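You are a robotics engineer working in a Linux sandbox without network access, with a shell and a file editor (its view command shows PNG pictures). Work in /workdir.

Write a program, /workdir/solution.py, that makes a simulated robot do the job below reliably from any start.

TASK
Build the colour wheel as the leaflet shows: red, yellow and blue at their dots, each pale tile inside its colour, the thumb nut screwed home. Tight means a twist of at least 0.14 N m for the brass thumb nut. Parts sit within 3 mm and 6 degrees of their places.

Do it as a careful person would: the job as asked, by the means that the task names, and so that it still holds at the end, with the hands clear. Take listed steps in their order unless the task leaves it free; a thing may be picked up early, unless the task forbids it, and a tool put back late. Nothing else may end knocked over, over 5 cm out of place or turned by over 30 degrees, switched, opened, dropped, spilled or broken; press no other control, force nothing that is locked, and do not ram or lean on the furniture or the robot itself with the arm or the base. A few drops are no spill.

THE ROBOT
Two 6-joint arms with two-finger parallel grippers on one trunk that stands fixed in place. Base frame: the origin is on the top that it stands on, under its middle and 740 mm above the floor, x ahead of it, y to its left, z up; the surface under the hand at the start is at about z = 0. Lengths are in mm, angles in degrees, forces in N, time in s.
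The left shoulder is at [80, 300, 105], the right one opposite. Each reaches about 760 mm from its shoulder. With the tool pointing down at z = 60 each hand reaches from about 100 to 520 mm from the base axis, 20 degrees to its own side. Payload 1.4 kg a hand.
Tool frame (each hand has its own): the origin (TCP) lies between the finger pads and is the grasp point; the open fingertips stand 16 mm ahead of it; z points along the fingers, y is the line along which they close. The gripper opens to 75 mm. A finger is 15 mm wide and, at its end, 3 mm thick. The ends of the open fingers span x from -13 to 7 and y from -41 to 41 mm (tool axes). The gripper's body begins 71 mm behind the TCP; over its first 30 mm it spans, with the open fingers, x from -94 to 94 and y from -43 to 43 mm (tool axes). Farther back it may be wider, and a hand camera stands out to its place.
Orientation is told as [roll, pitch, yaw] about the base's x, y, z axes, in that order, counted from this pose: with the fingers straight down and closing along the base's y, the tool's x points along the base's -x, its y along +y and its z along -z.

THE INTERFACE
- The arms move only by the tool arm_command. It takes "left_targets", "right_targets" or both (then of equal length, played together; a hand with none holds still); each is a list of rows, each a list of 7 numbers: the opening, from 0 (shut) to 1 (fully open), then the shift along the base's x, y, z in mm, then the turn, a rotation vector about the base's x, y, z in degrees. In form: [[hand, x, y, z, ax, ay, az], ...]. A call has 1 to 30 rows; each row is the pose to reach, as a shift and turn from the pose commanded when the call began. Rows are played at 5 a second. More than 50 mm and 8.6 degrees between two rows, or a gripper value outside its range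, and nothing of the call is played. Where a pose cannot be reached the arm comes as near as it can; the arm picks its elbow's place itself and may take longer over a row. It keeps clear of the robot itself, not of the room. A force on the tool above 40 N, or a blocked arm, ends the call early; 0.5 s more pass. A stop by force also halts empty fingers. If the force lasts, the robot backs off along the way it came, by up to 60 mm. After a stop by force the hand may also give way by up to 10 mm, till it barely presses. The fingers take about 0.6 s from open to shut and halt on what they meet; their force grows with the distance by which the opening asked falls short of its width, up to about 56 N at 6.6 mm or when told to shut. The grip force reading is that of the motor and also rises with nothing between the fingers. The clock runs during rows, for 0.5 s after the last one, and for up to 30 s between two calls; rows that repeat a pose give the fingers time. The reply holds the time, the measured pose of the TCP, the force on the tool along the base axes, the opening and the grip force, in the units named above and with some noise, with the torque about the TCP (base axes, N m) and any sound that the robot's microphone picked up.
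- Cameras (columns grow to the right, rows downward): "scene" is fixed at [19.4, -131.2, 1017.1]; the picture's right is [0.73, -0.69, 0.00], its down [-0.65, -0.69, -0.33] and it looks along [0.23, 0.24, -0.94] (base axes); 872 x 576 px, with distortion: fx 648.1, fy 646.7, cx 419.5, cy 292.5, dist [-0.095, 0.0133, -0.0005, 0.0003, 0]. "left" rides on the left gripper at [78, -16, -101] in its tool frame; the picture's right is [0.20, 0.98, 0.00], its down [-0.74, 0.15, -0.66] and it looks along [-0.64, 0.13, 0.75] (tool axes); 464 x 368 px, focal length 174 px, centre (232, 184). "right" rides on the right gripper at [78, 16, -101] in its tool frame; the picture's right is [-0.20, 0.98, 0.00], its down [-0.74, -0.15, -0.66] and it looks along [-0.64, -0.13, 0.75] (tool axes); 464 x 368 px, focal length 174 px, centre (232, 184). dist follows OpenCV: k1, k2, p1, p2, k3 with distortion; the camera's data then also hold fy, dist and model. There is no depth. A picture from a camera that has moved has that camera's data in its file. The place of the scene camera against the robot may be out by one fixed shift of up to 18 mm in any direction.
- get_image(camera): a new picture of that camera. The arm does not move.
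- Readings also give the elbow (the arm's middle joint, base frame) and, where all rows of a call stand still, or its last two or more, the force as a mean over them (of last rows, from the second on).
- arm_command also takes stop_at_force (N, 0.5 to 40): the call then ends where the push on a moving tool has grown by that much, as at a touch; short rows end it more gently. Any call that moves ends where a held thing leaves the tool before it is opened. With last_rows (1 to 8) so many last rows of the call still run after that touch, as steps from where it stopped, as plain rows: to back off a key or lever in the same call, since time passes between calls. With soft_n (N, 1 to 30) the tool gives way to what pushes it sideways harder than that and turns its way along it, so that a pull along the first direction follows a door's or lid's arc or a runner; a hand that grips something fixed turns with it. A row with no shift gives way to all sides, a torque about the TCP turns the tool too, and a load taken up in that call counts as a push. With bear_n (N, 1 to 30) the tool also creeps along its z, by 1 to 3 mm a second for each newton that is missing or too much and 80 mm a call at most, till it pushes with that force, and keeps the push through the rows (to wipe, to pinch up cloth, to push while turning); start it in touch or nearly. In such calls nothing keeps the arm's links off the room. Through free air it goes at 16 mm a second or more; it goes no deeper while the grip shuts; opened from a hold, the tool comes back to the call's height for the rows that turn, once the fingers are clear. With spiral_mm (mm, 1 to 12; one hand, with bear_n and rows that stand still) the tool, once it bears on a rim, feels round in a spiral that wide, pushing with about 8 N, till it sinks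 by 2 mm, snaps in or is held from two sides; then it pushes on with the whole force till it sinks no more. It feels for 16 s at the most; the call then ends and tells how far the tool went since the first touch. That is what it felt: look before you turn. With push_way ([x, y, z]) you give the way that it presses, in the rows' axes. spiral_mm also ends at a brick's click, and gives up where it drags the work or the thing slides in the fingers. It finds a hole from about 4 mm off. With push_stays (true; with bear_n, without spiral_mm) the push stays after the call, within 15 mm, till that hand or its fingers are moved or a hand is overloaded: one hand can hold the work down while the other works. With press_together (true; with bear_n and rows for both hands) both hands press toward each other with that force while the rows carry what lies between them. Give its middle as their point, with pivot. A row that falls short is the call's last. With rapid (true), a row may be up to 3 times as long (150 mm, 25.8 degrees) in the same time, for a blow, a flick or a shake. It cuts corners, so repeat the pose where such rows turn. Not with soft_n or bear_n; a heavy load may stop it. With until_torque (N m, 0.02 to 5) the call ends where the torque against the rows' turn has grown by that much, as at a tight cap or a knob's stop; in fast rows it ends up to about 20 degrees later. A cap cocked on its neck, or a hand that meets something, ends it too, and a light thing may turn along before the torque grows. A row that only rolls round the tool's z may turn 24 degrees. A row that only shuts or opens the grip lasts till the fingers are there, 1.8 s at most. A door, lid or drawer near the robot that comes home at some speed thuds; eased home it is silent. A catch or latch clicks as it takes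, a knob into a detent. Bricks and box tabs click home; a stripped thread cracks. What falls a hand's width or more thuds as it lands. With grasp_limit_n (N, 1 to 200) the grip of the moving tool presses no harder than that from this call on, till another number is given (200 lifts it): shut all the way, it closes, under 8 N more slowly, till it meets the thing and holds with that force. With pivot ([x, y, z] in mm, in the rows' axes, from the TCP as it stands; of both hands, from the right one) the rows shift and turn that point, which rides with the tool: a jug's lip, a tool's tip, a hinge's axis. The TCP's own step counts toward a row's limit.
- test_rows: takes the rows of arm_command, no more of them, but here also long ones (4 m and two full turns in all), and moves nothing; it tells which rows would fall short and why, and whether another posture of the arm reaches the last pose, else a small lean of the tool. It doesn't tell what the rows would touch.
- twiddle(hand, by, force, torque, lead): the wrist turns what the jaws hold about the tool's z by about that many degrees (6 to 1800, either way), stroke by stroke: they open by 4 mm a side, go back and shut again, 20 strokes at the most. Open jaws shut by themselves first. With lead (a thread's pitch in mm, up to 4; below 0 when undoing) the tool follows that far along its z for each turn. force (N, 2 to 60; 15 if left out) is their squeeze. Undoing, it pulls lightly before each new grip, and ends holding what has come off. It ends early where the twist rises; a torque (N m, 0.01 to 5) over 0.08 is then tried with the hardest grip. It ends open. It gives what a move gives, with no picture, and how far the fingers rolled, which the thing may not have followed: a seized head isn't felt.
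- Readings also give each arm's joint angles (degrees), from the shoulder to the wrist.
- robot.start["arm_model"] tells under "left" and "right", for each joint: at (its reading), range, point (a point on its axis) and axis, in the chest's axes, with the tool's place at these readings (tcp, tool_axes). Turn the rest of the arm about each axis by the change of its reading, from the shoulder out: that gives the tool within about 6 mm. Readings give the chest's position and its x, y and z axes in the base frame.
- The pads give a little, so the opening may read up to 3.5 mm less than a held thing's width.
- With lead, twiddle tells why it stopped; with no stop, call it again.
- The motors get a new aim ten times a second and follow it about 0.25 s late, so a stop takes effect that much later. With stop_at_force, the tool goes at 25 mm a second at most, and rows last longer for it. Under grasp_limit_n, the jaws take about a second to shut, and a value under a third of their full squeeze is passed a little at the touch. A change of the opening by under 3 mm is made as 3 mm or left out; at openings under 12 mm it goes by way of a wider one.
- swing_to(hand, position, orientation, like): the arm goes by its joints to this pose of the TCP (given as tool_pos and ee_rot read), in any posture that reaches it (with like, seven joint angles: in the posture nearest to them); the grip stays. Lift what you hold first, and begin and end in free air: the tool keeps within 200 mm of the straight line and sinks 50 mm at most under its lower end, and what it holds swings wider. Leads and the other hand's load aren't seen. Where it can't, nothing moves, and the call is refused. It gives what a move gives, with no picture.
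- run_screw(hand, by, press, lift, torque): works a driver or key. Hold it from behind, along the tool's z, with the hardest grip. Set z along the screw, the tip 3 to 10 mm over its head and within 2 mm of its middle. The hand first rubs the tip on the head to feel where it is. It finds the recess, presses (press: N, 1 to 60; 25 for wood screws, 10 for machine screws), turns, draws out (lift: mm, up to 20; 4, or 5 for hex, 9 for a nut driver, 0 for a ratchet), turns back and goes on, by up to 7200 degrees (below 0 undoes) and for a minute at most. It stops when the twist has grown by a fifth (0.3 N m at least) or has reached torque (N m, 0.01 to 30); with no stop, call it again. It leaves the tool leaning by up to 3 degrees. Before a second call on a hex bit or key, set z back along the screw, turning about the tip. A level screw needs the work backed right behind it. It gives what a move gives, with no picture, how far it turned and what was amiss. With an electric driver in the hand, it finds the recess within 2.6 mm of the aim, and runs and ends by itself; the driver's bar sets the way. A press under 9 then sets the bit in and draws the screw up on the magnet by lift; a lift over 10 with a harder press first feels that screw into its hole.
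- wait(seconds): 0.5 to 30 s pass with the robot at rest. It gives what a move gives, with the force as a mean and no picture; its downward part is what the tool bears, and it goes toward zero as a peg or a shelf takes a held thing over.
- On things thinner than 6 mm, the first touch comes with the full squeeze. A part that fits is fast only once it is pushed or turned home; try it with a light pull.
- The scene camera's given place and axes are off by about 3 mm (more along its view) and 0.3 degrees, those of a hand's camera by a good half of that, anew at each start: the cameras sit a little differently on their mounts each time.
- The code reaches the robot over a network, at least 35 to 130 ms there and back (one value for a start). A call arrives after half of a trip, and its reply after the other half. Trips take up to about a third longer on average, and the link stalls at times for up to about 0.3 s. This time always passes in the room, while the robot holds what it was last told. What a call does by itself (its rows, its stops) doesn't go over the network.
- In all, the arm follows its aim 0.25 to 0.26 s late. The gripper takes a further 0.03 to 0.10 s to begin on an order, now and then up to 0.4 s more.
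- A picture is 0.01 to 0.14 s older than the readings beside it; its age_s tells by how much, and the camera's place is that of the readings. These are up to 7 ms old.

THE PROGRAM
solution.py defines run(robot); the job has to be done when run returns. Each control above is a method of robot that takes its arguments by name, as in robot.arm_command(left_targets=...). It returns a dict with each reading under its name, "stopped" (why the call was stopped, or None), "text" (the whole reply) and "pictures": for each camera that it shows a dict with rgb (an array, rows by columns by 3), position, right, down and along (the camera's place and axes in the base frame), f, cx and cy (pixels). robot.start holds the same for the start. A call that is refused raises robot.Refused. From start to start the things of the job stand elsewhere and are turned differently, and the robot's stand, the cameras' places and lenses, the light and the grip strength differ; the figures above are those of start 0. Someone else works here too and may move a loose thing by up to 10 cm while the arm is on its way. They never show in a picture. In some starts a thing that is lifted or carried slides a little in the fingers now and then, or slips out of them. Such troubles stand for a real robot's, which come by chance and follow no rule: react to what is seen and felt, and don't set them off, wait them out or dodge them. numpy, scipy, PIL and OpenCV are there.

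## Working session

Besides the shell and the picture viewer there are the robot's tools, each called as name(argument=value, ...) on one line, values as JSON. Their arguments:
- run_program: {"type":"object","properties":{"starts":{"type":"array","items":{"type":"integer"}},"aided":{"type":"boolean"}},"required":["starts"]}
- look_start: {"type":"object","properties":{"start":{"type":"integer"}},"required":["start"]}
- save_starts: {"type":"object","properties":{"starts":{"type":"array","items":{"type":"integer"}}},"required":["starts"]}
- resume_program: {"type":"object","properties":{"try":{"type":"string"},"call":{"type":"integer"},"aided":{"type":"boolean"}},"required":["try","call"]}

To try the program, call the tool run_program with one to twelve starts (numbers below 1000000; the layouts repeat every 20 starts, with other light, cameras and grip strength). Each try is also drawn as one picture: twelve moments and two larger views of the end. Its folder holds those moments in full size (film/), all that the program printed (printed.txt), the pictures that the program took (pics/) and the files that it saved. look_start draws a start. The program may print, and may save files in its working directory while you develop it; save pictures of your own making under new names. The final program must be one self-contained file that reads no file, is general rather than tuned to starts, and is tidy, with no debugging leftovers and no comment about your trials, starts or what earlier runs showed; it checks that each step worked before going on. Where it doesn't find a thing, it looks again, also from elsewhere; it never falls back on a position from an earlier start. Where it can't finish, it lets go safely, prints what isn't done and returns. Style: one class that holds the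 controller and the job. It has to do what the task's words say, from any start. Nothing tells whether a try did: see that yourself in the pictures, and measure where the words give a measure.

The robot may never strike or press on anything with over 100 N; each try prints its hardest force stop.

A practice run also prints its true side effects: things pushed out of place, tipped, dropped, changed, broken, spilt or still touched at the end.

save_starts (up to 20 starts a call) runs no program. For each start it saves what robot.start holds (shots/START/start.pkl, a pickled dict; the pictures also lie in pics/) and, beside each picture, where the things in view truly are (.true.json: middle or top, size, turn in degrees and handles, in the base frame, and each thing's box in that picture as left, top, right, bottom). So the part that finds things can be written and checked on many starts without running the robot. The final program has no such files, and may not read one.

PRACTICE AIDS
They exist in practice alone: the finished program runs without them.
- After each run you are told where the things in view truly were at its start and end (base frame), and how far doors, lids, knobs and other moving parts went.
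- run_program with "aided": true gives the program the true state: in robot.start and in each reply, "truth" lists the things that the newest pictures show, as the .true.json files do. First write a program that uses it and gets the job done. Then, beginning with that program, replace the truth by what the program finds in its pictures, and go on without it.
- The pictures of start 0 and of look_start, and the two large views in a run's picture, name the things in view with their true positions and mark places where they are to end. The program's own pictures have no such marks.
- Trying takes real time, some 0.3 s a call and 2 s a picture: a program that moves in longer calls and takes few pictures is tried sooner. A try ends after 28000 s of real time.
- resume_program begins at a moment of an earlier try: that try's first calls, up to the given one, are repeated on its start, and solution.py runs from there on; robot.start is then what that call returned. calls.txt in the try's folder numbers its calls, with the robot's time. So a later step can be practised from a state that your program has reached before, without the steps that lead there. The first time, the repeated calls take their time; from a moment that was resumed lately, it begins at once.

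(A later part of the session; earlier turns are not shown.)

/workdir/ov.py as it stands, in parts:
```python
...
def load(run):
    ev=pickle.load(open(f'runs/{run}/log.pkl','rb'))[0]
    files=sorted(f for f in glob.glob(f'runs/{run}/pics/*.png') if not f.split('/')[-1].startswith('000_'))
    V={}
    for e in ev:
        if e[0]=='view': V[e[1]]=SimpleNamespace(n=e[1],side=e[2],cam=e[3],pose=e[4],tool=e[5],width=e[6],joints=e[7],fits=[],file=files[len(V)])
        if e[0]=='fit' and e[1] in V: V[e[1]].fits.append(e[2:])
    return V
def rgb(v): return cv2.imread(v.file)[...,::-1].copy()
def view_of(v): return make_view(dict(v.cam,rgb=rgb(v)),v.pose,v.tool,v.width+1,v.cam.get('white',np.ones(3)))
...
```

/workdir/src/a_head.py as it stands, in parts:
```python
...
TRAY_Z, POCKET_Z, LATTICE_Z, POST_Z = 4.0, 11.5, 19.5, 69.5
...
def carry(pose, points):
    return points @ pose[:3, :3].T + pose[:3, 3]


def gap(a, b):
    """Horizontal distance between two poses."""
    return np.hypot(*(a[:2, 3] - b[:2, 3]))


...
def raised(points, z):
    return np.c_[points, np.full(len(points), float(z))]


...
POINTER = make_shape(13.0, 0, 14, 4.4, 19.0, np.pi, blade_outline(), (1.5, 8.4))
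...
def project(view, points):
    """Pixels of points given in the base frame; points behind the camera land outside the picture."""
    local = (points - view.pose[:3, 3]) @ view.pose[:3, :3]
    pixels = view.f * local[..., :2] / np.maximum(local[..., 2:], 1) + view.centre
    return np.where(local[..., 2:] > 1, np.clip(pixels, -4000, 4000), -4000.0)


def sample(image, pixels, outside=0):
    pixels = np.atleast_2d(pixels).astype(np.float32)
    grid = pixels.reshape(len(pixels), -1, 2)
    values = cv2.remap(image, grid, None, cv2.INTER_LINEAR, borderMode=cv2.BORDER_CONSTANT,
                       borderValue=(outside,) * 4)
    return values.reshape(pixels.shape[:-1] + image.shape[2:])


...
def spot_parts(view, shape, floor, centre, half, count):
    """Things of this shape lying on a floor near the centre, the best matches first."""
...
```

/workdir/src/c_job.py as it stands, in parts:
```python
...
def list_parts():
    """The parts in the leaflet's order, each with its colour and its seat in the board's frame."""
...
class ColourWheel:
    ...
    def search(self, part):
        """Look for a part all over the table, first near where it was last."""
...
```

View /workdir/tmp/a.png

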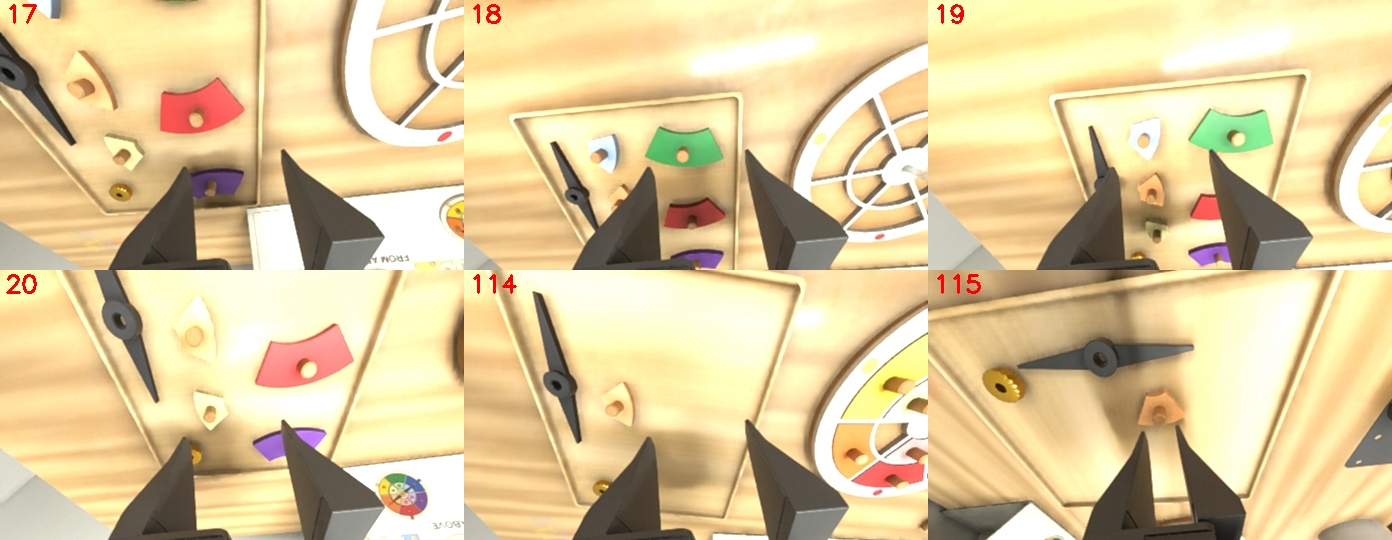

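```bash
cd /workdir && cat > cd.py <<'EOF'
"""collect labelled (view, pose) pairs of all parts"""
import re
exec(open('ov.py').read().split("if __name__")[0])
SH={'large':'LARGE','pale':'SMALL','spacer':'SPACER','pointer':'POINTER','thumb':'NUT'}
out=[]
for d in sorted(sum((glob.glob('runs/'+p+'*') for p in sys.argv[1:]),[])):
    run=d[5:]; V=load(run); name=None; first={}; survey=set(); white={}
    for l in open(d+'/notes.txt'):
        m=re.match(r' *[\d.]+ c\d+ p(\d+) +(\w+)',l)
        if not m: continue
        n,k=int(m.group(1)),m.group(2)
        if k=='PLAN': name=re.search(r'PLAN (.*) (left|right) cost',l).group(1)
        if k=='white': survey|=set(range(n+2,n+6))
        if k in('refit','grip'):
            f=[f for f in V[n].fits if f[0]][0]
            if f[2]>.62:
                out.append((run,n,name,k,f[1],f[2]))
                first.setdefault(name,f[1])
    for n in sorted(survey):
        v=V[n]; view=view_of(v); c=carry(v.tool,np.array([-10.,0,0]))
        for s in set(SH.values()):
            for f in spot_parts(view,globals()[s],TRAY_Z,c,140,12):
                nm=[k for k,p in first.items() if SH[k.split()[0]]==s and gap(p,f.pose)<12]
                out.append((run,n,nm[0] if nm else '?'+s,'survey',f.pose,f.worth))
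    print(run,len(out),flush=True)
pickle.dump(out,open('tmp/cd.pkl','wb'))
EOF
time python3 cd.py 008 012 | tail -2
```

```text
012_start38 2903
012_start39 3062
real	6m19.231s
user	6m17.431s
sys	0m1.515s
```

```bash
cd /workdir && cat > cd2.py <<'EOF'
exec(open('ov.py').read().split("if __name__")[0]); exec(open('src/c_job.py').read().split('class ColourWheel')[0])
data=pickle.load(open('tmp/cd.pkl','rb')); parts={p.name:p for p in list_parts()}
Vs={}; rows=[]; crops=[]
last=None
for run,n,name,kind,pose,w in data:
    if run not in Vs: Vs[run]=load(run)
    v=Vs[run][n]
    if last!=(run,n): view=view_of(v); last=(run,n)
    shape=parts[name].shape if name[0]!='?' else globals()[name[1:]]
    xy = shape.points - shape.normals * (1.0 if shape is POINTER else 3.0) if shape.plate else shape.normals * (shape.radius + shape.hole) / 2
    u=project(view,carry(pose,raised(xy,shape.face))); ok=sample(view.hidden,u,1)==0
    if not ok.any(): continue
    S=sample(view.image,u[ok])
    c=np.round(project(view,carry(pose,np.array([[0,0,10.]])))[0]).astype(int)
    crop=cv2.getRectSubPix(rgb(v),(70,70),(float(c[0]),float(c[1]))) if name.startswith('pale') and abs(c).max()<460 else None
    rows.append(dict(run=run,n=n,name=name,kind=kind,w=w,S=S,white=view.white,crop=crop,pos=pose[:3,3],side=v.side))
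pickle.dump(rows,open('tmp/cd2.pkl','wb'))
EOF
python3 cd2.py; cat > tmp/t5.py <<'EOF'
import pickle,numpy as np,cv2
np.set_printoptions(precision=2,suppress=True,linewidth=200)
R=pickle.load(open('tmp/cd2.pkl','rb'))
hsv=lambda c: cv2.cvtColor(np.float32(c).reshape(1,1,3)/255,cv2.COLOR_RGB2HSV).ravel()
for name in sorted(set(r['name'] for r in R)):
    rr=[r for r in R if r['name']==name]
    if name[0]=='?': print(name,len(rr),'worth',np.percentile([r['w'] for r in rr],[50,90,99,100])); continue
    for lab,sel in (('free',lambda S:np.median(S,0).max()<235),('clip',lambda S:np.median(S,0).max()>=235)):
        C=np.array([hsv(np.median(r['S'],0)/r['white']) for r in rr if sel(r['S']) and r['w']>.55])
        if len(C)==0: continue
        if 'red' in name: C[:,0]=(C[:,0]+180)%360-180
        print('%-18s'%name,lab,'%3d'%len(C),'hue',np.percentile(C[:,0],[0,5,50,95,100]).round(),'sat',np.percentile(C[:,1],[0,5,50,95,100]),'v',np.percentile(C[:,2],[0,50,100]))
ims=[]
for name in ('pale orange tile','pale yellow tile','pale red tile','pale blue tile','pale purple tile','pale green tile'):
    rr=sorted([r for r in R if r['name']==name and r['crop'] is not None],key=lambda r:-np.median(r['S'],0).sum())[:10]
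    row=[]
    for r in rr:
        im=cv2.resize(r['crop'],None,fx=2,fy=2,interpolation=cv2.INTER_CUBIC); cv2.putText(im,r['run'][9:]+':%d'%r['n']+r['kind'][0],(2,12),0,.45,(0,0,0),1); row.append(im)
    ims.append(np.hstack(row))
cv2.imwrite('tmp/a.png',np.vstack(ims)[...,::-1])
EOF
python3 tmp/t5.py
```

```text
?LARGE 207 worth [0.52 0.64 0.75 0.97]
?NUT 274 worth [0.5  0.64 0.77 0.82]
?POINTER 95 worth [0.46 0.52 0.58 0.7 ]
?SMALL 125 worth [0.5  0.64 0.9  0.95]
?SPACER 217 worth [0.5  0.64 0.77 0.81]
large blue tile    free 148 hue [220. 222. 223. 225. 227.] sat [0.46 0.52 0.62 0.67 0.68] v [0.35 0.74 0.96]
large green tile   free 143 hue [111. 124. 133. 137. 140.] sat [0.31 0.39 0.51 0.57 0.62] v [0.26 0.56 0.87]
large green tile   clip   1 hue [136. 136. 136. 136. 136.] sat [0.42 0.42 0.42 0.42 0.42] v [0.97 0.97 0.97]
large orange tile  free 108 hue [21. 21. 23. 25. 27.] sat [0.65 0.66 0.74 0.79 0.82] v [0.43 0.8  0.92]
large orange tile  clip  40 hue [23. 24. 25. 30. 30.] sat [0.62 0.63 0.7  0.76 0.79] v [0.92 0.96 1.  ]
large purple tile  free 156 hue [260. 264. 268. 279. 286.] sat [0.36 0.41 0.51 0.56 0.59] v [0.3  0.59 0.98]
large purple tile  clip   1 hue [266. 266. 266. 266. 266.] sat [0.52 0.52 0.52 0.52 0.52] v [1.03 1.03 1.03]
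large red tile     free 137 hue [-3. -3.  0.  2.  5.] sat [0.5  0.59 0.65 0.72 0.76] v [0.37 0.74 0.92]
large red tile     clip  20 hue [-4. -3. -2. -1. -0.] sat [0.42 0.48 0.62 0.65 0.66] v [0.92 0.98 1.  ]
large yellow tile  free  67 hue [46. 48. 49. 51. 53.] sat [0.58 0.67 0.74 0.79 0.81] v [0.71 0.88 0.93]
large yellow tile  clip  64 hue [49. 49. 51. 62. 67.] sat [0.47 0.58 0.7  0.79 0.83] v [0.92 0.98 1.07]
pale blue tile     free 117 hue [ 67. 212. 217. 223. 230.] sat [0.04 0.2  0.29 0.35 0.36] v [0.36 0.71 1.02]
pale blue tile     clip  19 hue [195. 205. 216. 221. 230.] sat [0.1  0.13 0.27 0.3  0.31] v [0.98 1.02 1.16]
pale green tile    free 143 hue [ 80. 101. 123. 134. 137.] sat [0.17 0.18 0.2  0.24 0.27] v [0.41 0.73 0.95]
pale green tile    clip   8 hue [ 96.  98. 106. 131. 132.] sat [0.16 0.16 0.19 0.23 0.24] v [0.95 0.99 1.05]
pale orange tile   free 115 hue [ 2. 24. 27. 30. 34.] sat [0.27 0.38 0.48 0.56 0.59] v [0.43 0.71 0.94]
pale orange tile   clip  40 hue [27. 27. 30. 54. 69.] sat [0.12 0.22 0.42 0.54 0.54] v [0.92 0.99 1.02]
pale purple tile   free 127 hue [261. 263. 269. 288. 315.] sat [0.15 0.18 0.22 0.25 0.26] v [0.39 0.82 1.03]
pale purple tile   clip  19 hue [261. 262. 266. 283. 308.] sat [0.16 0.17 0.2  0.23 0.24] v [0.93 1.04 1.12]
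pale red tile      free  90 hue [-7. -5.  0.  7.  9.] sat [0.19 0.24 0.29 0.34 0.37] v [0.53 0.77 0.93]
pale red tile      clip  36 hue [-68.  -8.  -1.   9.  11.] sat [0.02 0.13 0.22 0.29 0.31] v [0.92 0.99 1.  ]
pale yellow tile   free 104 hue [40. 46. 52. 56. 58.] sat [0.21 0.24 0.29 0.36 0.4 ] v [0.34 0.8  0.92]
pale yellow tile   clip  56 hue [ 50.  52.  58.  86. 212.] sat [0.04 0.09 0.23 0.31 0.32] v [0.93 1.   1.1 ]
pointer            free 133 hue [  3.  12.  33. 328. 359.] sat [0.01 0.04 0.17 0.28 0.34] v [0.19 0.27 0.42]
spacer             free 126 hue [24. 27. 29. 31. 35.] sat [0.19 0.41 0.5  0.64 0.71] v [0.18 0.44 0.92]
spacer             clip   1 hue [31. 31. 31. 31. 31.] sat [0.57 0.57 0.57 0.57 0.57] v [0.93 0.93 0.93]
thumb nut          free 122 hue [37. 40. 42. 44. 49.] sat [0.62 0.69 0.78 0.84 0.9 ] v [0.17 0.45 0.9 ]
```

View /workdir/tmp/a.png

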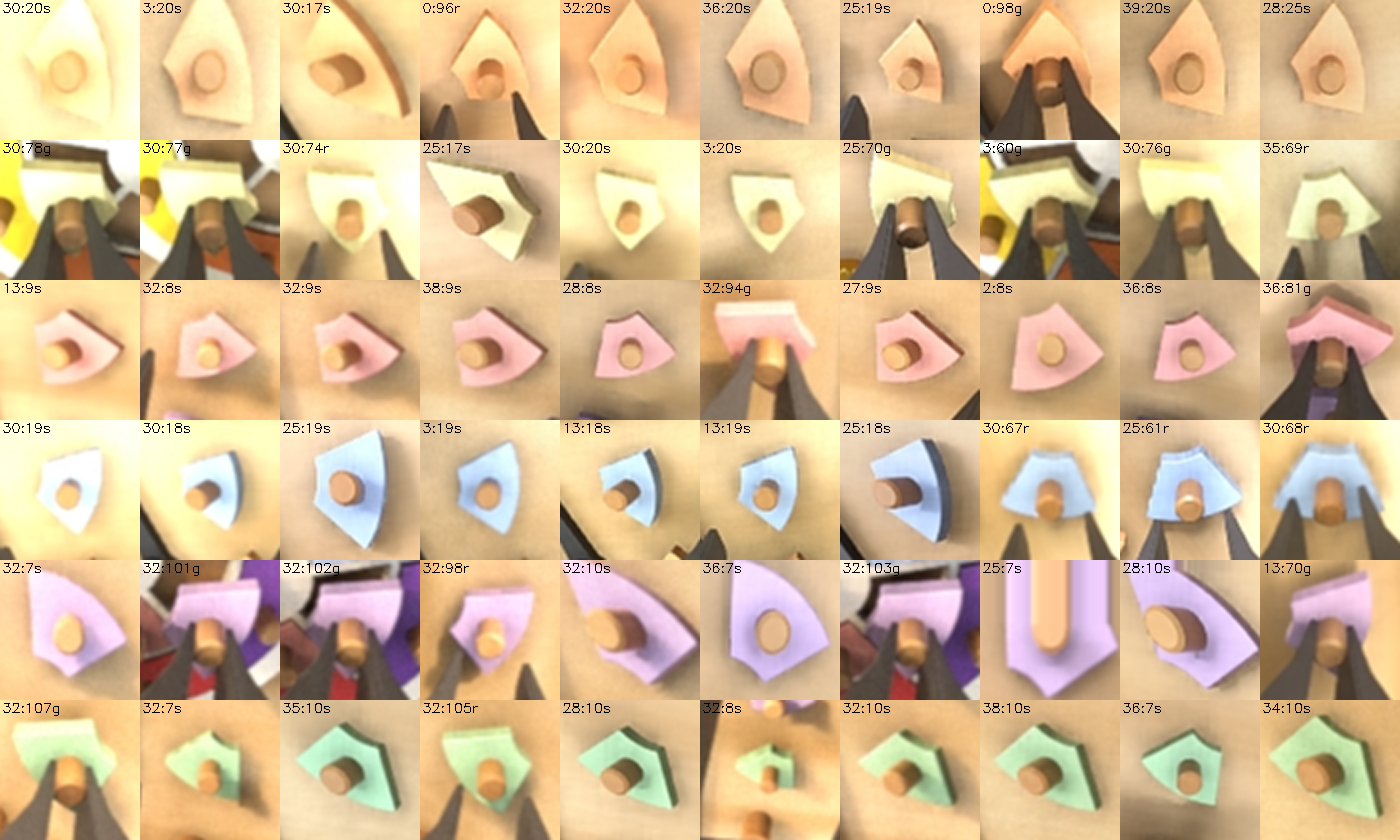

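```bash
cd /workdir && cat > gr.py <<'EOF'
import sys,glob,re,numpy as np
DZ=[]
for d in sorted(glob.glob(f'runs/{sys.argv[1]}*')):
    name=''; prev=None
    for l in open(d+'/notes.txt'):
        if 'PLAN' in l: name=' '.join(l.split('PLAN ')[1].split()[:2])+' '+' '.join(l.split()[-6:-2]); prev=None
        if re.search(r'p\d+ grip ',l):
            g=[np.array(x.split(),float) for x in re.findall(r'\[([^]]*)\]',l)]; sh=float(l.split('grip ')[1].split()[0]); ls=float(l.split('loose ')[1].split()[0])
            dz=float(l.split('dz ')[1].split()[0]) if 'dz' in l else 0; DZ.append(dz)
            jump=0 if prev is None else abs(g[0]-prev).max(); prev=g[0]
            if jump>1.6 or sh<0.62 or ls>sh+.17 or abs(dz)>4.5: print(d[9:],l.split()[2],name,'| %.2f'%sh,l.split()[5],g[0][[0,1,5]],'jump %.1f'%jump,'| %.2f'%ls,(g[2]-g[1]).round(1),g[3].round(1),l.split('true')[1].strip())
print(np.percentile(DZ,[0,5,50,95,100]))
EOF
python3 gr.py 012
```

```text
start24 p49 large purple yaw -165.00 lean 0.00 | 0.88 102 [ 1.78  0.35 -0.01] jump 0.2 | 0.88 [-0.2 -0.   0.3] [-0.1 -0.8 -0.2] dz 4.8 tilt 9
start24 p71 pale blue yaw -45.00 lean 20.00 | 0.49 76 [0.26 0.55 2.62] jump 0.0 | 0.52 [-1.4 -0.9 14.6] [-0.6 20.3 -1.2] dz -9.1 tilt 2
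start24 p72 pale blue yaw -45.00 lean 20.00 | 0.52 77 [0.31 1.09 0.96] jump 1.7 | 0.57 [-2.  -1.6 14.7] [-1.1 18.6 -6.6] dz -6.6 tilt 8
start24 p73 pale blue yaw -45.00 lean 20.00 | 0.45 78 [0.4  0.99 0.28] jump 0.7 | 0.50 [ 0.9 -0.4  2.4] [0.4 7.8 1.1] dz -6.7 tilt 8
start24 p74 pale blue yaw -45.00 lean 20.00 | 0.47 78 [-0.4   0.81 -0.67] jump 1.0 | 0.54 [-1.4 -0.2  5.3] [-0.2  5.2  0.9] dz -7.0 tilt 9
start24 p75 pale blue yaw -45.00 lean 20.00 | 0.49 78 [-0.22  0.94 -1.36] jump 0.7 | 0.86 [3.5 0.2 6.6] [ 1.1 -1.3 -0.2] dz -6.1 tilt 9
start24 p76 pale blue yaw -45.00 lean 20.00 | 0.52 77 [-0.01  0.63 -0.92] jump 0.4 | 0.89 [3.4 0.2 7.3] [ 0.6 -0.9 -0.3] dz -6.9 tilt 8
start24 p94 pale red yaw 45.00 lean 0.00 | 0.69 55 [ 1.42  2.93 -2.92] jump 0.0 | 0.88 [ 5.5 -0.8  0.2] [-0.1 -3.4  2. ] dz -0.9 tilt 1
start24 p95 pale red yaw 45.00 lean 0.00 | 0.85 65 [-2.15 -2.11 -2.2 ] jump 5.0 | 0.94 [-0.2  0.  -0.5] [-0.2 -3.   1.8] dz 2.8 tilt 11
start25 p43 large purple yaw -90.00 lean 0.00 | 0.93 56 [1.26 0.58 5.66] jump 3.1 | 0.93 [-0.2 -0.  -0.1] [ 0.7 -1.6 -5.8] dz 2.2 tilt 9
start25 p64 pale blue yaw 0.00 lean 0.00 | 0.81 80 [-1.63  1.15  1.36] jump 0.8 | 0.99 [-1.9  0.3  3.1] [-1.4 -0.9 -1.4] dz 1.7 tilt 10
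start25 p95 pale orange yaw 15.00 lean 0.00 | 0.79 62 [-3.83 -0.24 -2.47] jump 4.0 | 0.89 [-1.3 -0.4  2.4] [ 0.3 -1.8  1.8] dz 2.6 tilt 9
start25 p102 spacer left yaw 75.00 lean 0.00 | 0.71 41 [-0.14 -1.57  0.11] jump 0.5 | 0.90 [-2.3  0.4  3.9] [0.3 2.7 0. ] dz 0.2 tilt 1
start25 p103 spacer left yaw 75.00 lean 0.00 | 0.57 40 [-0.36 -1.45 -0.02] jump 0.2 | 0.86 [-2.2  0.2  4.4] [0.3 3.4 0. ] dz 0.9 tilt 1
start27 p40 large red yaw -60.00 lean 0.00 | 0.88 86 [ 0.12  0.41 -1.87] jump 0.5 | 0.91 [-0.2  0.   0.7] [-0.2  0.2  1.9] dz 5.8 tilt 11
start27 p41 large red yaw -60.00 lean 0.00 | 0.88 86 [ 0.1   0.43 -1.94] jump 0.1 | 0.89 [-0.2  0.   0.8] [0.1 0.3 1.9] dz 4.8 tilt 11
start27 p65 large orange yaw 0.00 lean 0.00 | 0.96 96 [-1.98  0.56  0.28] jump 0.1 | 0.95 [-0.4 -0.1  0.5] [ 1.  -1.3 -0. ] dz 4.8 tilt 10
start27 p71 pale blue yaw 0.00 lean 0.00 | 0.64 81 [-3.8   0.18 -0.78] jump 0.0 | 0.85 [-0.3 -0.   2. ] [-1.5  6.1  1.1] dz 0.2 tilt 0
start27 p84 pale red yaw -60.00 lean 0.00 | 0.75 65 [-0.14  1.22  0.82] jump 0.7 | 0.94 [ 0.1 -0.  -2.3] [ 0.5 -5.3 -1. ] dz 3.9 tilt 12
start27 p85 pale red yaw -60.00 lean 0.00 | 0.91 65 [-0.25  1.32  0.88] jump 0.1 | 0.90 [ 0.5 -0.1 -2.9] [ 0.8 -4.6 -0.8] dz 4.6 tilt 12
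start27 p90 pale purple yaw -75.00 lean 20.00 | 0.80 74 [0.05 1.09 0.18] jump 0.0 | 0.88 [-0.7  0.1  2.8] [ 0.1  2.1 -0.9] dz -4.9 tilt 1
start27 p91 pale purple yaw -75.00 lean 20.00 | 0.59 74 [ 0.09  1.55 -1.3 ] jump 1.5 | 0.90 [-0.6 -0.1 -2.8] [ 0.5 -8.2  2.2] dz 2.0 tilt 11
start27 p115 pointer right yaw 180.00 lean 0.00 | 0.67 96 [ 1.78 -0.34 -0.27] jump 0.0 | 0.86 [-2.7 -0.6  4.1] [0.7 1.3 0.3] dz 2.5 tilt 1
start28 p123 thumb nut yaw -90.00 lean 0.00 | 0.83 46 [ 0.75 -2.82 -0.24] jump 0.0 | 0.93 [-0.5 -0.1 -0.2] [ 0.6 -3.2  0. ] dz 4.8 tilt 1
start30 p43 large red yaw -45.00 lean 0.00 | 0.89 90 [-0.61 -0.14  0.15] jump 0.4 | 0.96 [-0.5  0.1  1.1] [-0.6 -0.7 -0.2] dz 5.2 tilt 11
start30 p70 pale blue yaw 15.00 lean 0.00 | 0.91 64 [-4.13 -0.95 -1.77] jump 2.0 | 0.91 [-0.1 -0.   0.1] [ 0.  -0.1  1.8] dz 3.0 tilt 10
start31 p69 large orange yaw 0.00 lean 20.00 | 0.71 118 [-1.52 -0.76 -0.31] jump 0.6 | 0.90 [ 0.5 -0.   0.3] [-0.4  3.4  0.1] dz 0.1 tilt 7
start31 p80 pale yellow yaw 60.00 lean 0.00 | 0.85 67 [-0.3   0.25 -5.01] jump 4.2 | 0.90 [-0.6  0.2 -0.3] [-0.2 -3.6  3.8] dz 2.6 tilt 9
start32 p33 large blue yaw 105.00 lean 0.00 | 0.66 68 [-0.39 -1.5  -0.74] jump 0.0 | 0.86 [-0.7  0.3  2.3] [ 0.4 -0.9  1. ] dz 0.5 tilt 1
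start32 p40 large yellow yaw 165.00 lean 0.00 | 0.64 104 [ 0.35 -0.4  -0.31] jump 1.1 | 0.94 [ 0.5 -0.1  0.2] [ 0.2  4.8 -0.4] dz 2.7 tilt 10
start32 p82 pale blue yaw 30.00 lean 0.00 | 0.72 76 [-0.98 -0.1   3.66] jump 2.8 | 0.75 [-0.4 -0.3  1.8] [ 1.3  3.3 -3.4] dz 0.9 tilt 8
start32 p95 pale red yaw 45.00 lean 0.00 | 0.77 65 [-1.62 -0.81  0.11] jump 2.4 | 0.88 [ 0.3 -0.2 -1.8] [-0.3 -3.8  1.6] dz 2.2 tilt 10
start32 p107 pale green yaw 45.00 lean 0.00 | 0.65 66 [-1.27 -0.74  1.83] jump 0.0 | 0.84 [ 0.3 -0.2  1.7] [ 0.8  6.5 -1. ] dz -0.0 tilt 1
start35 p25 large blue yaw 30.00 lean 0.00 | 0.95 98 [0.24 0.19 0.28] jump 0.1 | 0.94 [-0.   0.   0.7] [-0.6  1.4 -0.6] dz 4.8 tilt 11
start36 p30 large yellow yaw -120.00 lean 0.00 | 0.93 59 [ 1.12  2.87 -1.87] jump 2.2 | 0.93 [-0.3 -0.   0.5] [-0.3 -1.4  1.8] dz 2.9 tilt 9
start36 p66 pale blue yaw -60.00 lean 0.00 | 0.82 65 [-0.74  0.21 -4.24] jump 2.6 | 0.95 [-0.5 -0.1 -0.7] [-0.4 -4.6  5.1] dz 1.8 tilt 10
start38 p42 large purple yaw -90.00 lean 0.00 | 0.70 50 [-0.34 -1.27  0.54] jump 0.0 | 0.88 [-0.9  0.  -0.1] [-0.4 -6.4 -1. ] dz 1.0 tilt 1
start38 p66 pale yellow yaw 90.00 lean 0.00 | 0.73 63 [ 0.4   0.32 -1.47] jump 0.0 | 0.92 [-0.4  0.2 -2.1] [-0.2 -5.9  1.3] dz 1.3 tilt 1
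start38 p70 pale yellow yaw 90.00 lean 0.00 | 0.75 63 [ 0.15  0.04 -1.48] jump 0.1 | 0.97 [ 0.   0.3 -2.5] [-0.  -5.   1.2] dz 1.8 tilt 10
start38 p82 pale purple yaw 105.00 lean 0.00 | 0.90 59 [ 1.13 -3.7  -2.55] jump 1.6 | 0.88 [-0.5  0.2  1.2] [-0.5 -0.4  2.6] dz 0.8 tilt 10
[-9.1 -0.7  1.5  3.7  5.8]
```

```bash
cd /workdir && for d in runs/012*; do echo -n "${d#runs/012_} "; grep "nut turned" $d/notes.txt | tail -16 | sed 's/[][]//g' | awk '{printf "%.2f ", $13; w=$7; y[NR]=$6; fz=$10; z=$16} END {printf " | w %s fz %s dz %s last steps %.1f %.1f %.1f %.1f\n", w, fz, z, y[NR-4]-y[NR-3], y[NR-3]-y[NR-2], y[NR-2]-y[NR-1], y[NR-1]-y[NR]}'; done; for d in runs/012*; do grep "NUT seen" $d/notes.txt | sed 's/[][]//g' | awk '{printf "%.1f(%.2f) ", $10,$6} END {print ""}'; done; grep CHECKPOINT runs/012_start3[05]/notes.txt | tail -3
```

```text
start24 0.04 -0.01 0.00 0.00 0.06 0.07 0.13 0.18 0.18 0.13 0.13 0.17 0.23 0.25 0.28 0.28  | w 26.10 fz 4.70 dz 1.88 last steps 3.4 3.4 3.2 3.4
start25 0.02 -0.04 -0.04 0.06 0.09 0.14 0.21 0.14 0.24 0.24 0.28 0.25 0.32 0.22 0.26 0.41  | w 26.30 fz 6.60 dz 1.58 last steps 3.2 3.9 3.5 2.6
start27 0.08 0.06 0.05 0.06 0.05 0.07 0.06 0.10 0.03 0.01 0.18 0.19 0.18 0.29 0.26 0.29  | w 26.50 fz 7.60 dz 0.62 last steps 3.3 3.0 3.1 3.7
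start28 0.05 0.12 0.03 0.05 0.00 0.10 -0.03 0.02 0.11 0.17 0.20 0.24 0.25 0.23 0.29 0.38  | w 26.20 fz 7.90 dz 0.04 last steps 3.2 3.6 3.2 2.8
start30 0.01 0.02 0.08 0.01 -0.02 0.12 0.14 0.20 0.19 0.23 0.20 0.28 0.31 0.15 0.21 0.36  | w 26.20 fz 7.40 dz 0.80 last steps 3.2 4.8 2.8 2.3
start31 0.08 0.08 -0.03 0.01 0.10 0.12 0.18 0.18 0.25 0.23 0.28 0.22 0.17 0.27 0.24 0.39  | w 26.20 fz 7.10 dz 3.44 last steps 4.0 2.7 3.7 2.5
start32 0.05 0.07 0.10 0.08 0.06 -0.04 0.04 0.11 0.11 0.13 0.17 0.24 0.24 0.30 0.29 0.50  | w 26.40 fz 8.10 dz 2.16 last steps 3.3 3.3 3.8 1.9
start34 0.06 0.10 0.10 0.00 0.02 0.14 0.17 0.14 0.15 0.16 0.22 0.22 0.25 0.32 0.26 0.38  | w 26.20 fz 6.20 dz 1.35 last steps 3.3 3.2 3.5 2.9
start35 0.03 0.06 0.05 0.06 0.21 -0.04 0.02 0.17 0.18 0.25 0.26 0.16 0.17 0.22 0.30 0.37  | w 26.20 fz 6.10 dz 1.74 last steps 3.4 3.1 3.1 3.3
start36 0.04 0.07 0.04 0.07 0.08 0.07 0.05 -0.01 -0.03 0.12 0.15 0.16 0.26 0.23 0.28 0.27  | w 26.90 fz 6.90 dz 1.42 last steps 3.0 3.5 3.2 3.2
start38 0.03 0.04 0.03 0.04 0.06 0.06 0.12 0.05 0.05 0.17 0.10 0.20 0.18 0.25 0.26 0.28  | w 26.90 fz 6.60 dz 2.34 last steps 3.1 3.3 3.0 3.3
start39 0.09 0.03 0.08 0.04 0.09 0.12 0.11 -0.01 0.01 0.19 0.17 0.17 0.23 0.26 0.27 0.29  | w 26.90 fz 7.40 dz 2.52 last steps 3.4 3.2 3.4 3.6
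8.6(0.87) 7.9(0.83) 7.4(0.87) 6.6(0.87) 5.8(0.84) 4.9(0.85) 4.6(0.83) 3.9(0.87) 3.0(0.91) 2.5(0.84) 1.9(0.84) 0.9(0.79) 0.6(0.86) 
8.1(0.80) 7.7(0.83) 6.7(0.84) 6.3(0.74) 5.5(0.75) 4.7(0.75) 4.0(0.79) 3.6(0.78) 2.9(0.78) 2.4(0.87) 1.5(0.83) 0.9(0.88) 0.0(0.73) 
7.5(0.83) 6.6(0.72) 6.5(0.80) 5.4(0.78) 4.8(0.73) 4.0(0.79) 3.4(0.79) 3.6(0.73) 2.0(0.80) 1.7(0.71) 1.3(0.83) 0.2(0.72) 0.5(0.60) 
7.8(0.90) 7.6(0.96) 7.1(0.88) 6.1(0.84) 5.7(0.89) 4.8(0.83) 4.3(0.83) 3.6(0.87) 2.5(0.84) 2.0(0.89) 1.6(0.89) 0.7(0.90) 1.0(0.91) 
7.9(0.86) 7.3(0.86) 6.8(0.83) 5.7(0.89) 5.3(0.88) 4.6(0.86) 4.1(0.85) 3.2(0.82) 3.0(0.84) 2.2(0.79) 1.5(0.75) 0.5(0.82) 0.1(0.76) 
8.1(0.83) 7.5(0.88) 6.9(0.89) 6.2(0.86) 5.6(0.87) 4.8(0.88) 4.3(0.92) 3.6(0.87) 2.9(0.78) 2.3(0.83) 1.9(0.92) 1.1(0.82) 0.8(0.84) 
7.6(0.82) 6.9(0.87) 6.3(0.88) 5.5(0.85) 5.6(0.91) 4.4(0.75) 3.7(0.77) 3.6(0.83) 2.4(0.77) 1.9(0.77) 1.2(0.75) 0.4(0.84) 1.0(0.65) 
8.2(0.88) 7.3(0.87) 7.2(0.80) 6.1(0.82) 5.7(0.86) 4.9(0.84) 4.2(0.84) 3.7(0.84) 2.8(0.92) 2.2(0.87) 1.3(0.96) 0.7(0.79) 0.5(0.76) 
8.1(0.88) 7.7(0.87) 6.8(0.86) 6.2(0.84) 5.7(0.85) 5.0(0.84) 4.2(0.89) 4.0(0.80) 2.5(0.79) 2.2(0.83) 1.7(0.88) 0.6(0.83) 1.5(0.77) 
8.7(0.91) 7.9(0.83) 7.3(0.84) 6.5(0.84) 5.8(0.87) 5.2(0.88) 4.6(0.89) 3.7(0.88) 3.0(0.89) 2.4(0.89) 1.8(0.91) 1.2(0.87) 1.0(0.79) 
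8.3(0.87) 8.1(0.78) 7.0(0.80) 6.3(0.82) 5.6(0.84) 4.8(0.86) 4.2(0.85) 3.5(0.83) 2.8(0.83) 1.9(0.93) 1.2(0.88) 0.9(0.80) 0.9(0.81) 
8.3(0.92) 7.7(0.88) 7.1(0.91) 6.6(0.86) 5.5(0.89) 4.9(0.84) 4.5(0.88) 3.6(0.86) 2.8(0.88) 1.9(0.84) 1.3(0.88) 0.8(0.90) 1.2(0.84) 
runs/012_start35/notes.txt: 692.3 c316 p116 CHECKPOINT before thumb nut
runs/012_start35/notes.txt: 734.0 c336 p123 CHECKPOINT nut on
runs/012_start35/notes.txt: 971.5 c429 p136 CHECKPOINT tighten
```

```bash
cd /workdir && python3 - <<'EOF'
import glob,re,numpy as np
np.set_printoptions(precision=2,suppress=True,linewidth=200)
D={}
for d in sorted(glob.glob('runs/012*')):
    end=False
    for l in open(d+'/notes.txt'):
        if 'nut on' in l: end=True
        m=re.search(r'seated (.*?) ([\d.]+) (\d+) \[(.*?)\] loose ([\d.]+) \[(.*?)\] ([\d.]+)',l)
        if m:
            k=m.group(1).split()[0]+(' end' if end else '')
            t=np.array(m.group(4).split(),float); lo=np.array(m.group(6).split(),float)
            D.setdefault(k,[]).append([float(m.group(2)),int(m.group(3)),np.hypot(*t[:2]),abs(t[5]),float(m.group(5)),np.hypot(*lo[:2]),lo[2],np.hypot(*lo[3:5]),float(m.group(7))])
print('share count dxy dyaw | lshare ldxy ldz ltilt | colour')
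for k,v in D.items():
    v=np.array(v); print(k,len(v)); print(np.percentile(v,[0,5,50,95,100],axis=0))
EOF
python3 ov.py 012_start35 65 70 138 139
```

```text
share count dxy dyaw | lshare ldxy ldz ltilt | colour
large 72
[[  0.58  94.     0.03   0.01   0.58   0.15  -4.65   0.48   0.02]
 [  0.62  96.     0.12   0.04   0.68   0.6   -3.19   0.78   0.05]
 [  0.7  129.5    0.52   0.53   0.8    1.89  -1.56   2.35   0.26]
 [  0.87 145.25   1.07   1.76   0.91   3.14   0.67   5.95   1.25]
 [  0.95 155.     1.31   2.14   0.95   3.62   2.63   8.14   3.59]]
pale 72
[[  0.46  94.     0.06   0.04   0.6    0.25  -5.48   0.25   0.01]
 [  0.55  95.     0.16   0.11   0.66   0.69  -4.14   0.56   0.04]
 [  0.67 112.     0.57   0.53   0.8    2.3   -1.59   4.59   0.34]
 [  0.79 120.45   1.05   1.66   0.88   4.25   3.37  10.79   1.56]
 [  0.82 128.     1.28   2.65   0.9    6.29   8.81  11.94   3.34]]
spacer 12
[[ 0.61 71.    0.02  0.    0.67  0.68 -4.33  1.14  0.01]
 [ 0.61 72.1   0.12  0.    0.68  0.69 -4.18  1.23  0.01]
 [ 0.68 77.5   0.24  0.    0.74  1.05 -1.94  1.72  0.48]
 [ 0.77 78.9   0.51  0.    0.85  2.1   0.03  4.25  2.39]
 [ 0.77 80.    0.58  0.    0.87  2.11  0.1   4.63  3.43]]
pointer 12
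[[  0.5  114.     0.07   0.01   0.74   0.44  -6.07   1.05   0.  ]
 [  0.58 115.65   0.09   0.02   0.76   0.73  -5.84   1.05   0.  ]
 [  0.77 117.     0.2    0.11   0.8    1.95  -3.24   1.65   0.  ]
 [  0.83 117.     0.79   0.42   0.9    2.93  -1.79   3.13   1.71]
 [  0.84 117.     1.06   0.46   0.93   3.03  -1.51   3.33   3.78]]
thumb 12
[[ 0.4  74.    0.34  0.    0.49  0.62 -6.29  0.65  0.04]
 [ 0.41 74.    0.4   0.    0.5   0.65 -6.1   1.41  0.06]
 [ 0.47 75.    0.66  0.    0.58  1.23  3.71  6.72  0.2 ]
 [ 0.61 75.    1.48  0.    0.68  2.56  8.97  8.37  0.93]
 [ 0.67 75.    1.53  0.    0.72  2.83  9.25  8.62  1.5 ]]
large end 144
[[  0.48  56.     0.06   0.02   0.61   0.17  -5.62   0.18   0.09]
 [  0.64  64.     0.28   0.06   0.7    0.35  -4.58   0.61   0.13]
 [  0.8  109.     0.8    0.51   0.86   1.46   0.23   1.9    0.9 ]
 [  0.95 147.     1.58   1.52   0.98   3.49   4.1    4.48   4.09]
 [  1.   153.     2.02   2.16   1.     4.76   5.06   6.32  18.02]]
pale end 144
[[  0.33  40.     0.09   0.     0.4    0.19  -5.76   0.28   0.  ]
 [  0.4   53.15   0.25   0.03   0.49   0.46  -3.33   2.04   0.02]
 [  0.66 111.     0.84   0.58   0.74   1.94   1.25   5.76   0.94]
 [  0.9  131.     2.     2.19   0.96   5.3    8.62  12.12  87.54]
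 [  0.96 144.     2.64   3.86   0.99   6.91  13.12  18.51 136.19]]
spacer end 24
[[ 0.35 74.    0.08  0.    0.46  0.37 -4.76  0.62  0.3 ]
 [ 0.43 78.    0.18  0.    0.47  0.47 -4.47  1.13  0.41]
 [ 0.52 79.    0.51  0.    0.57  1.8   0.5   2.44  2.46]
 [ 0.6  79.    0.99  0.    0.65  2.87  4.96 10.86  8.87]
 [ 0.62 79.    1.36  0.    0.67  3.04  6.   13.11 11.09]]
pointer end 24
[[  0.5   97.     0.17   0.08   0.51   0.21  -4.02   2.75   0.  ]
 [  0.52 105.15   0.27   0.08   0.55   0.3   -3.47   3.17   0.  ]
 [  0.6  115.     1.06   0.28   0.68   1.31  -1.78   5.47   0.  ]
 [  0.73 138.8    2.17   0.98   0.77   2.91   1.18   8.05   1.2 ]
 [  0.74 142.     2.25   1.76   0.78   3.32   1.82   9.18   5.6 ]]
thumb end 24
[[ 0.56 67.    0.26  0.    0.61  0.1  -2.11  1.03  0.  ]
 [ 0.62 76.15  0.26  0.    0.63  0.16  0.12  1.54  0.01]
 [ 0.74 77.    0.57  0.    0.78  0.98  1.83  2.4   0.16]
 [ 0.85 77.    0.96  0.    0.88  1.84  3.5   6.52  0.5 ]
 [ 0.88 78.    0.98  0.    0.88  2.83  3.85  7.2   0.53]]
```

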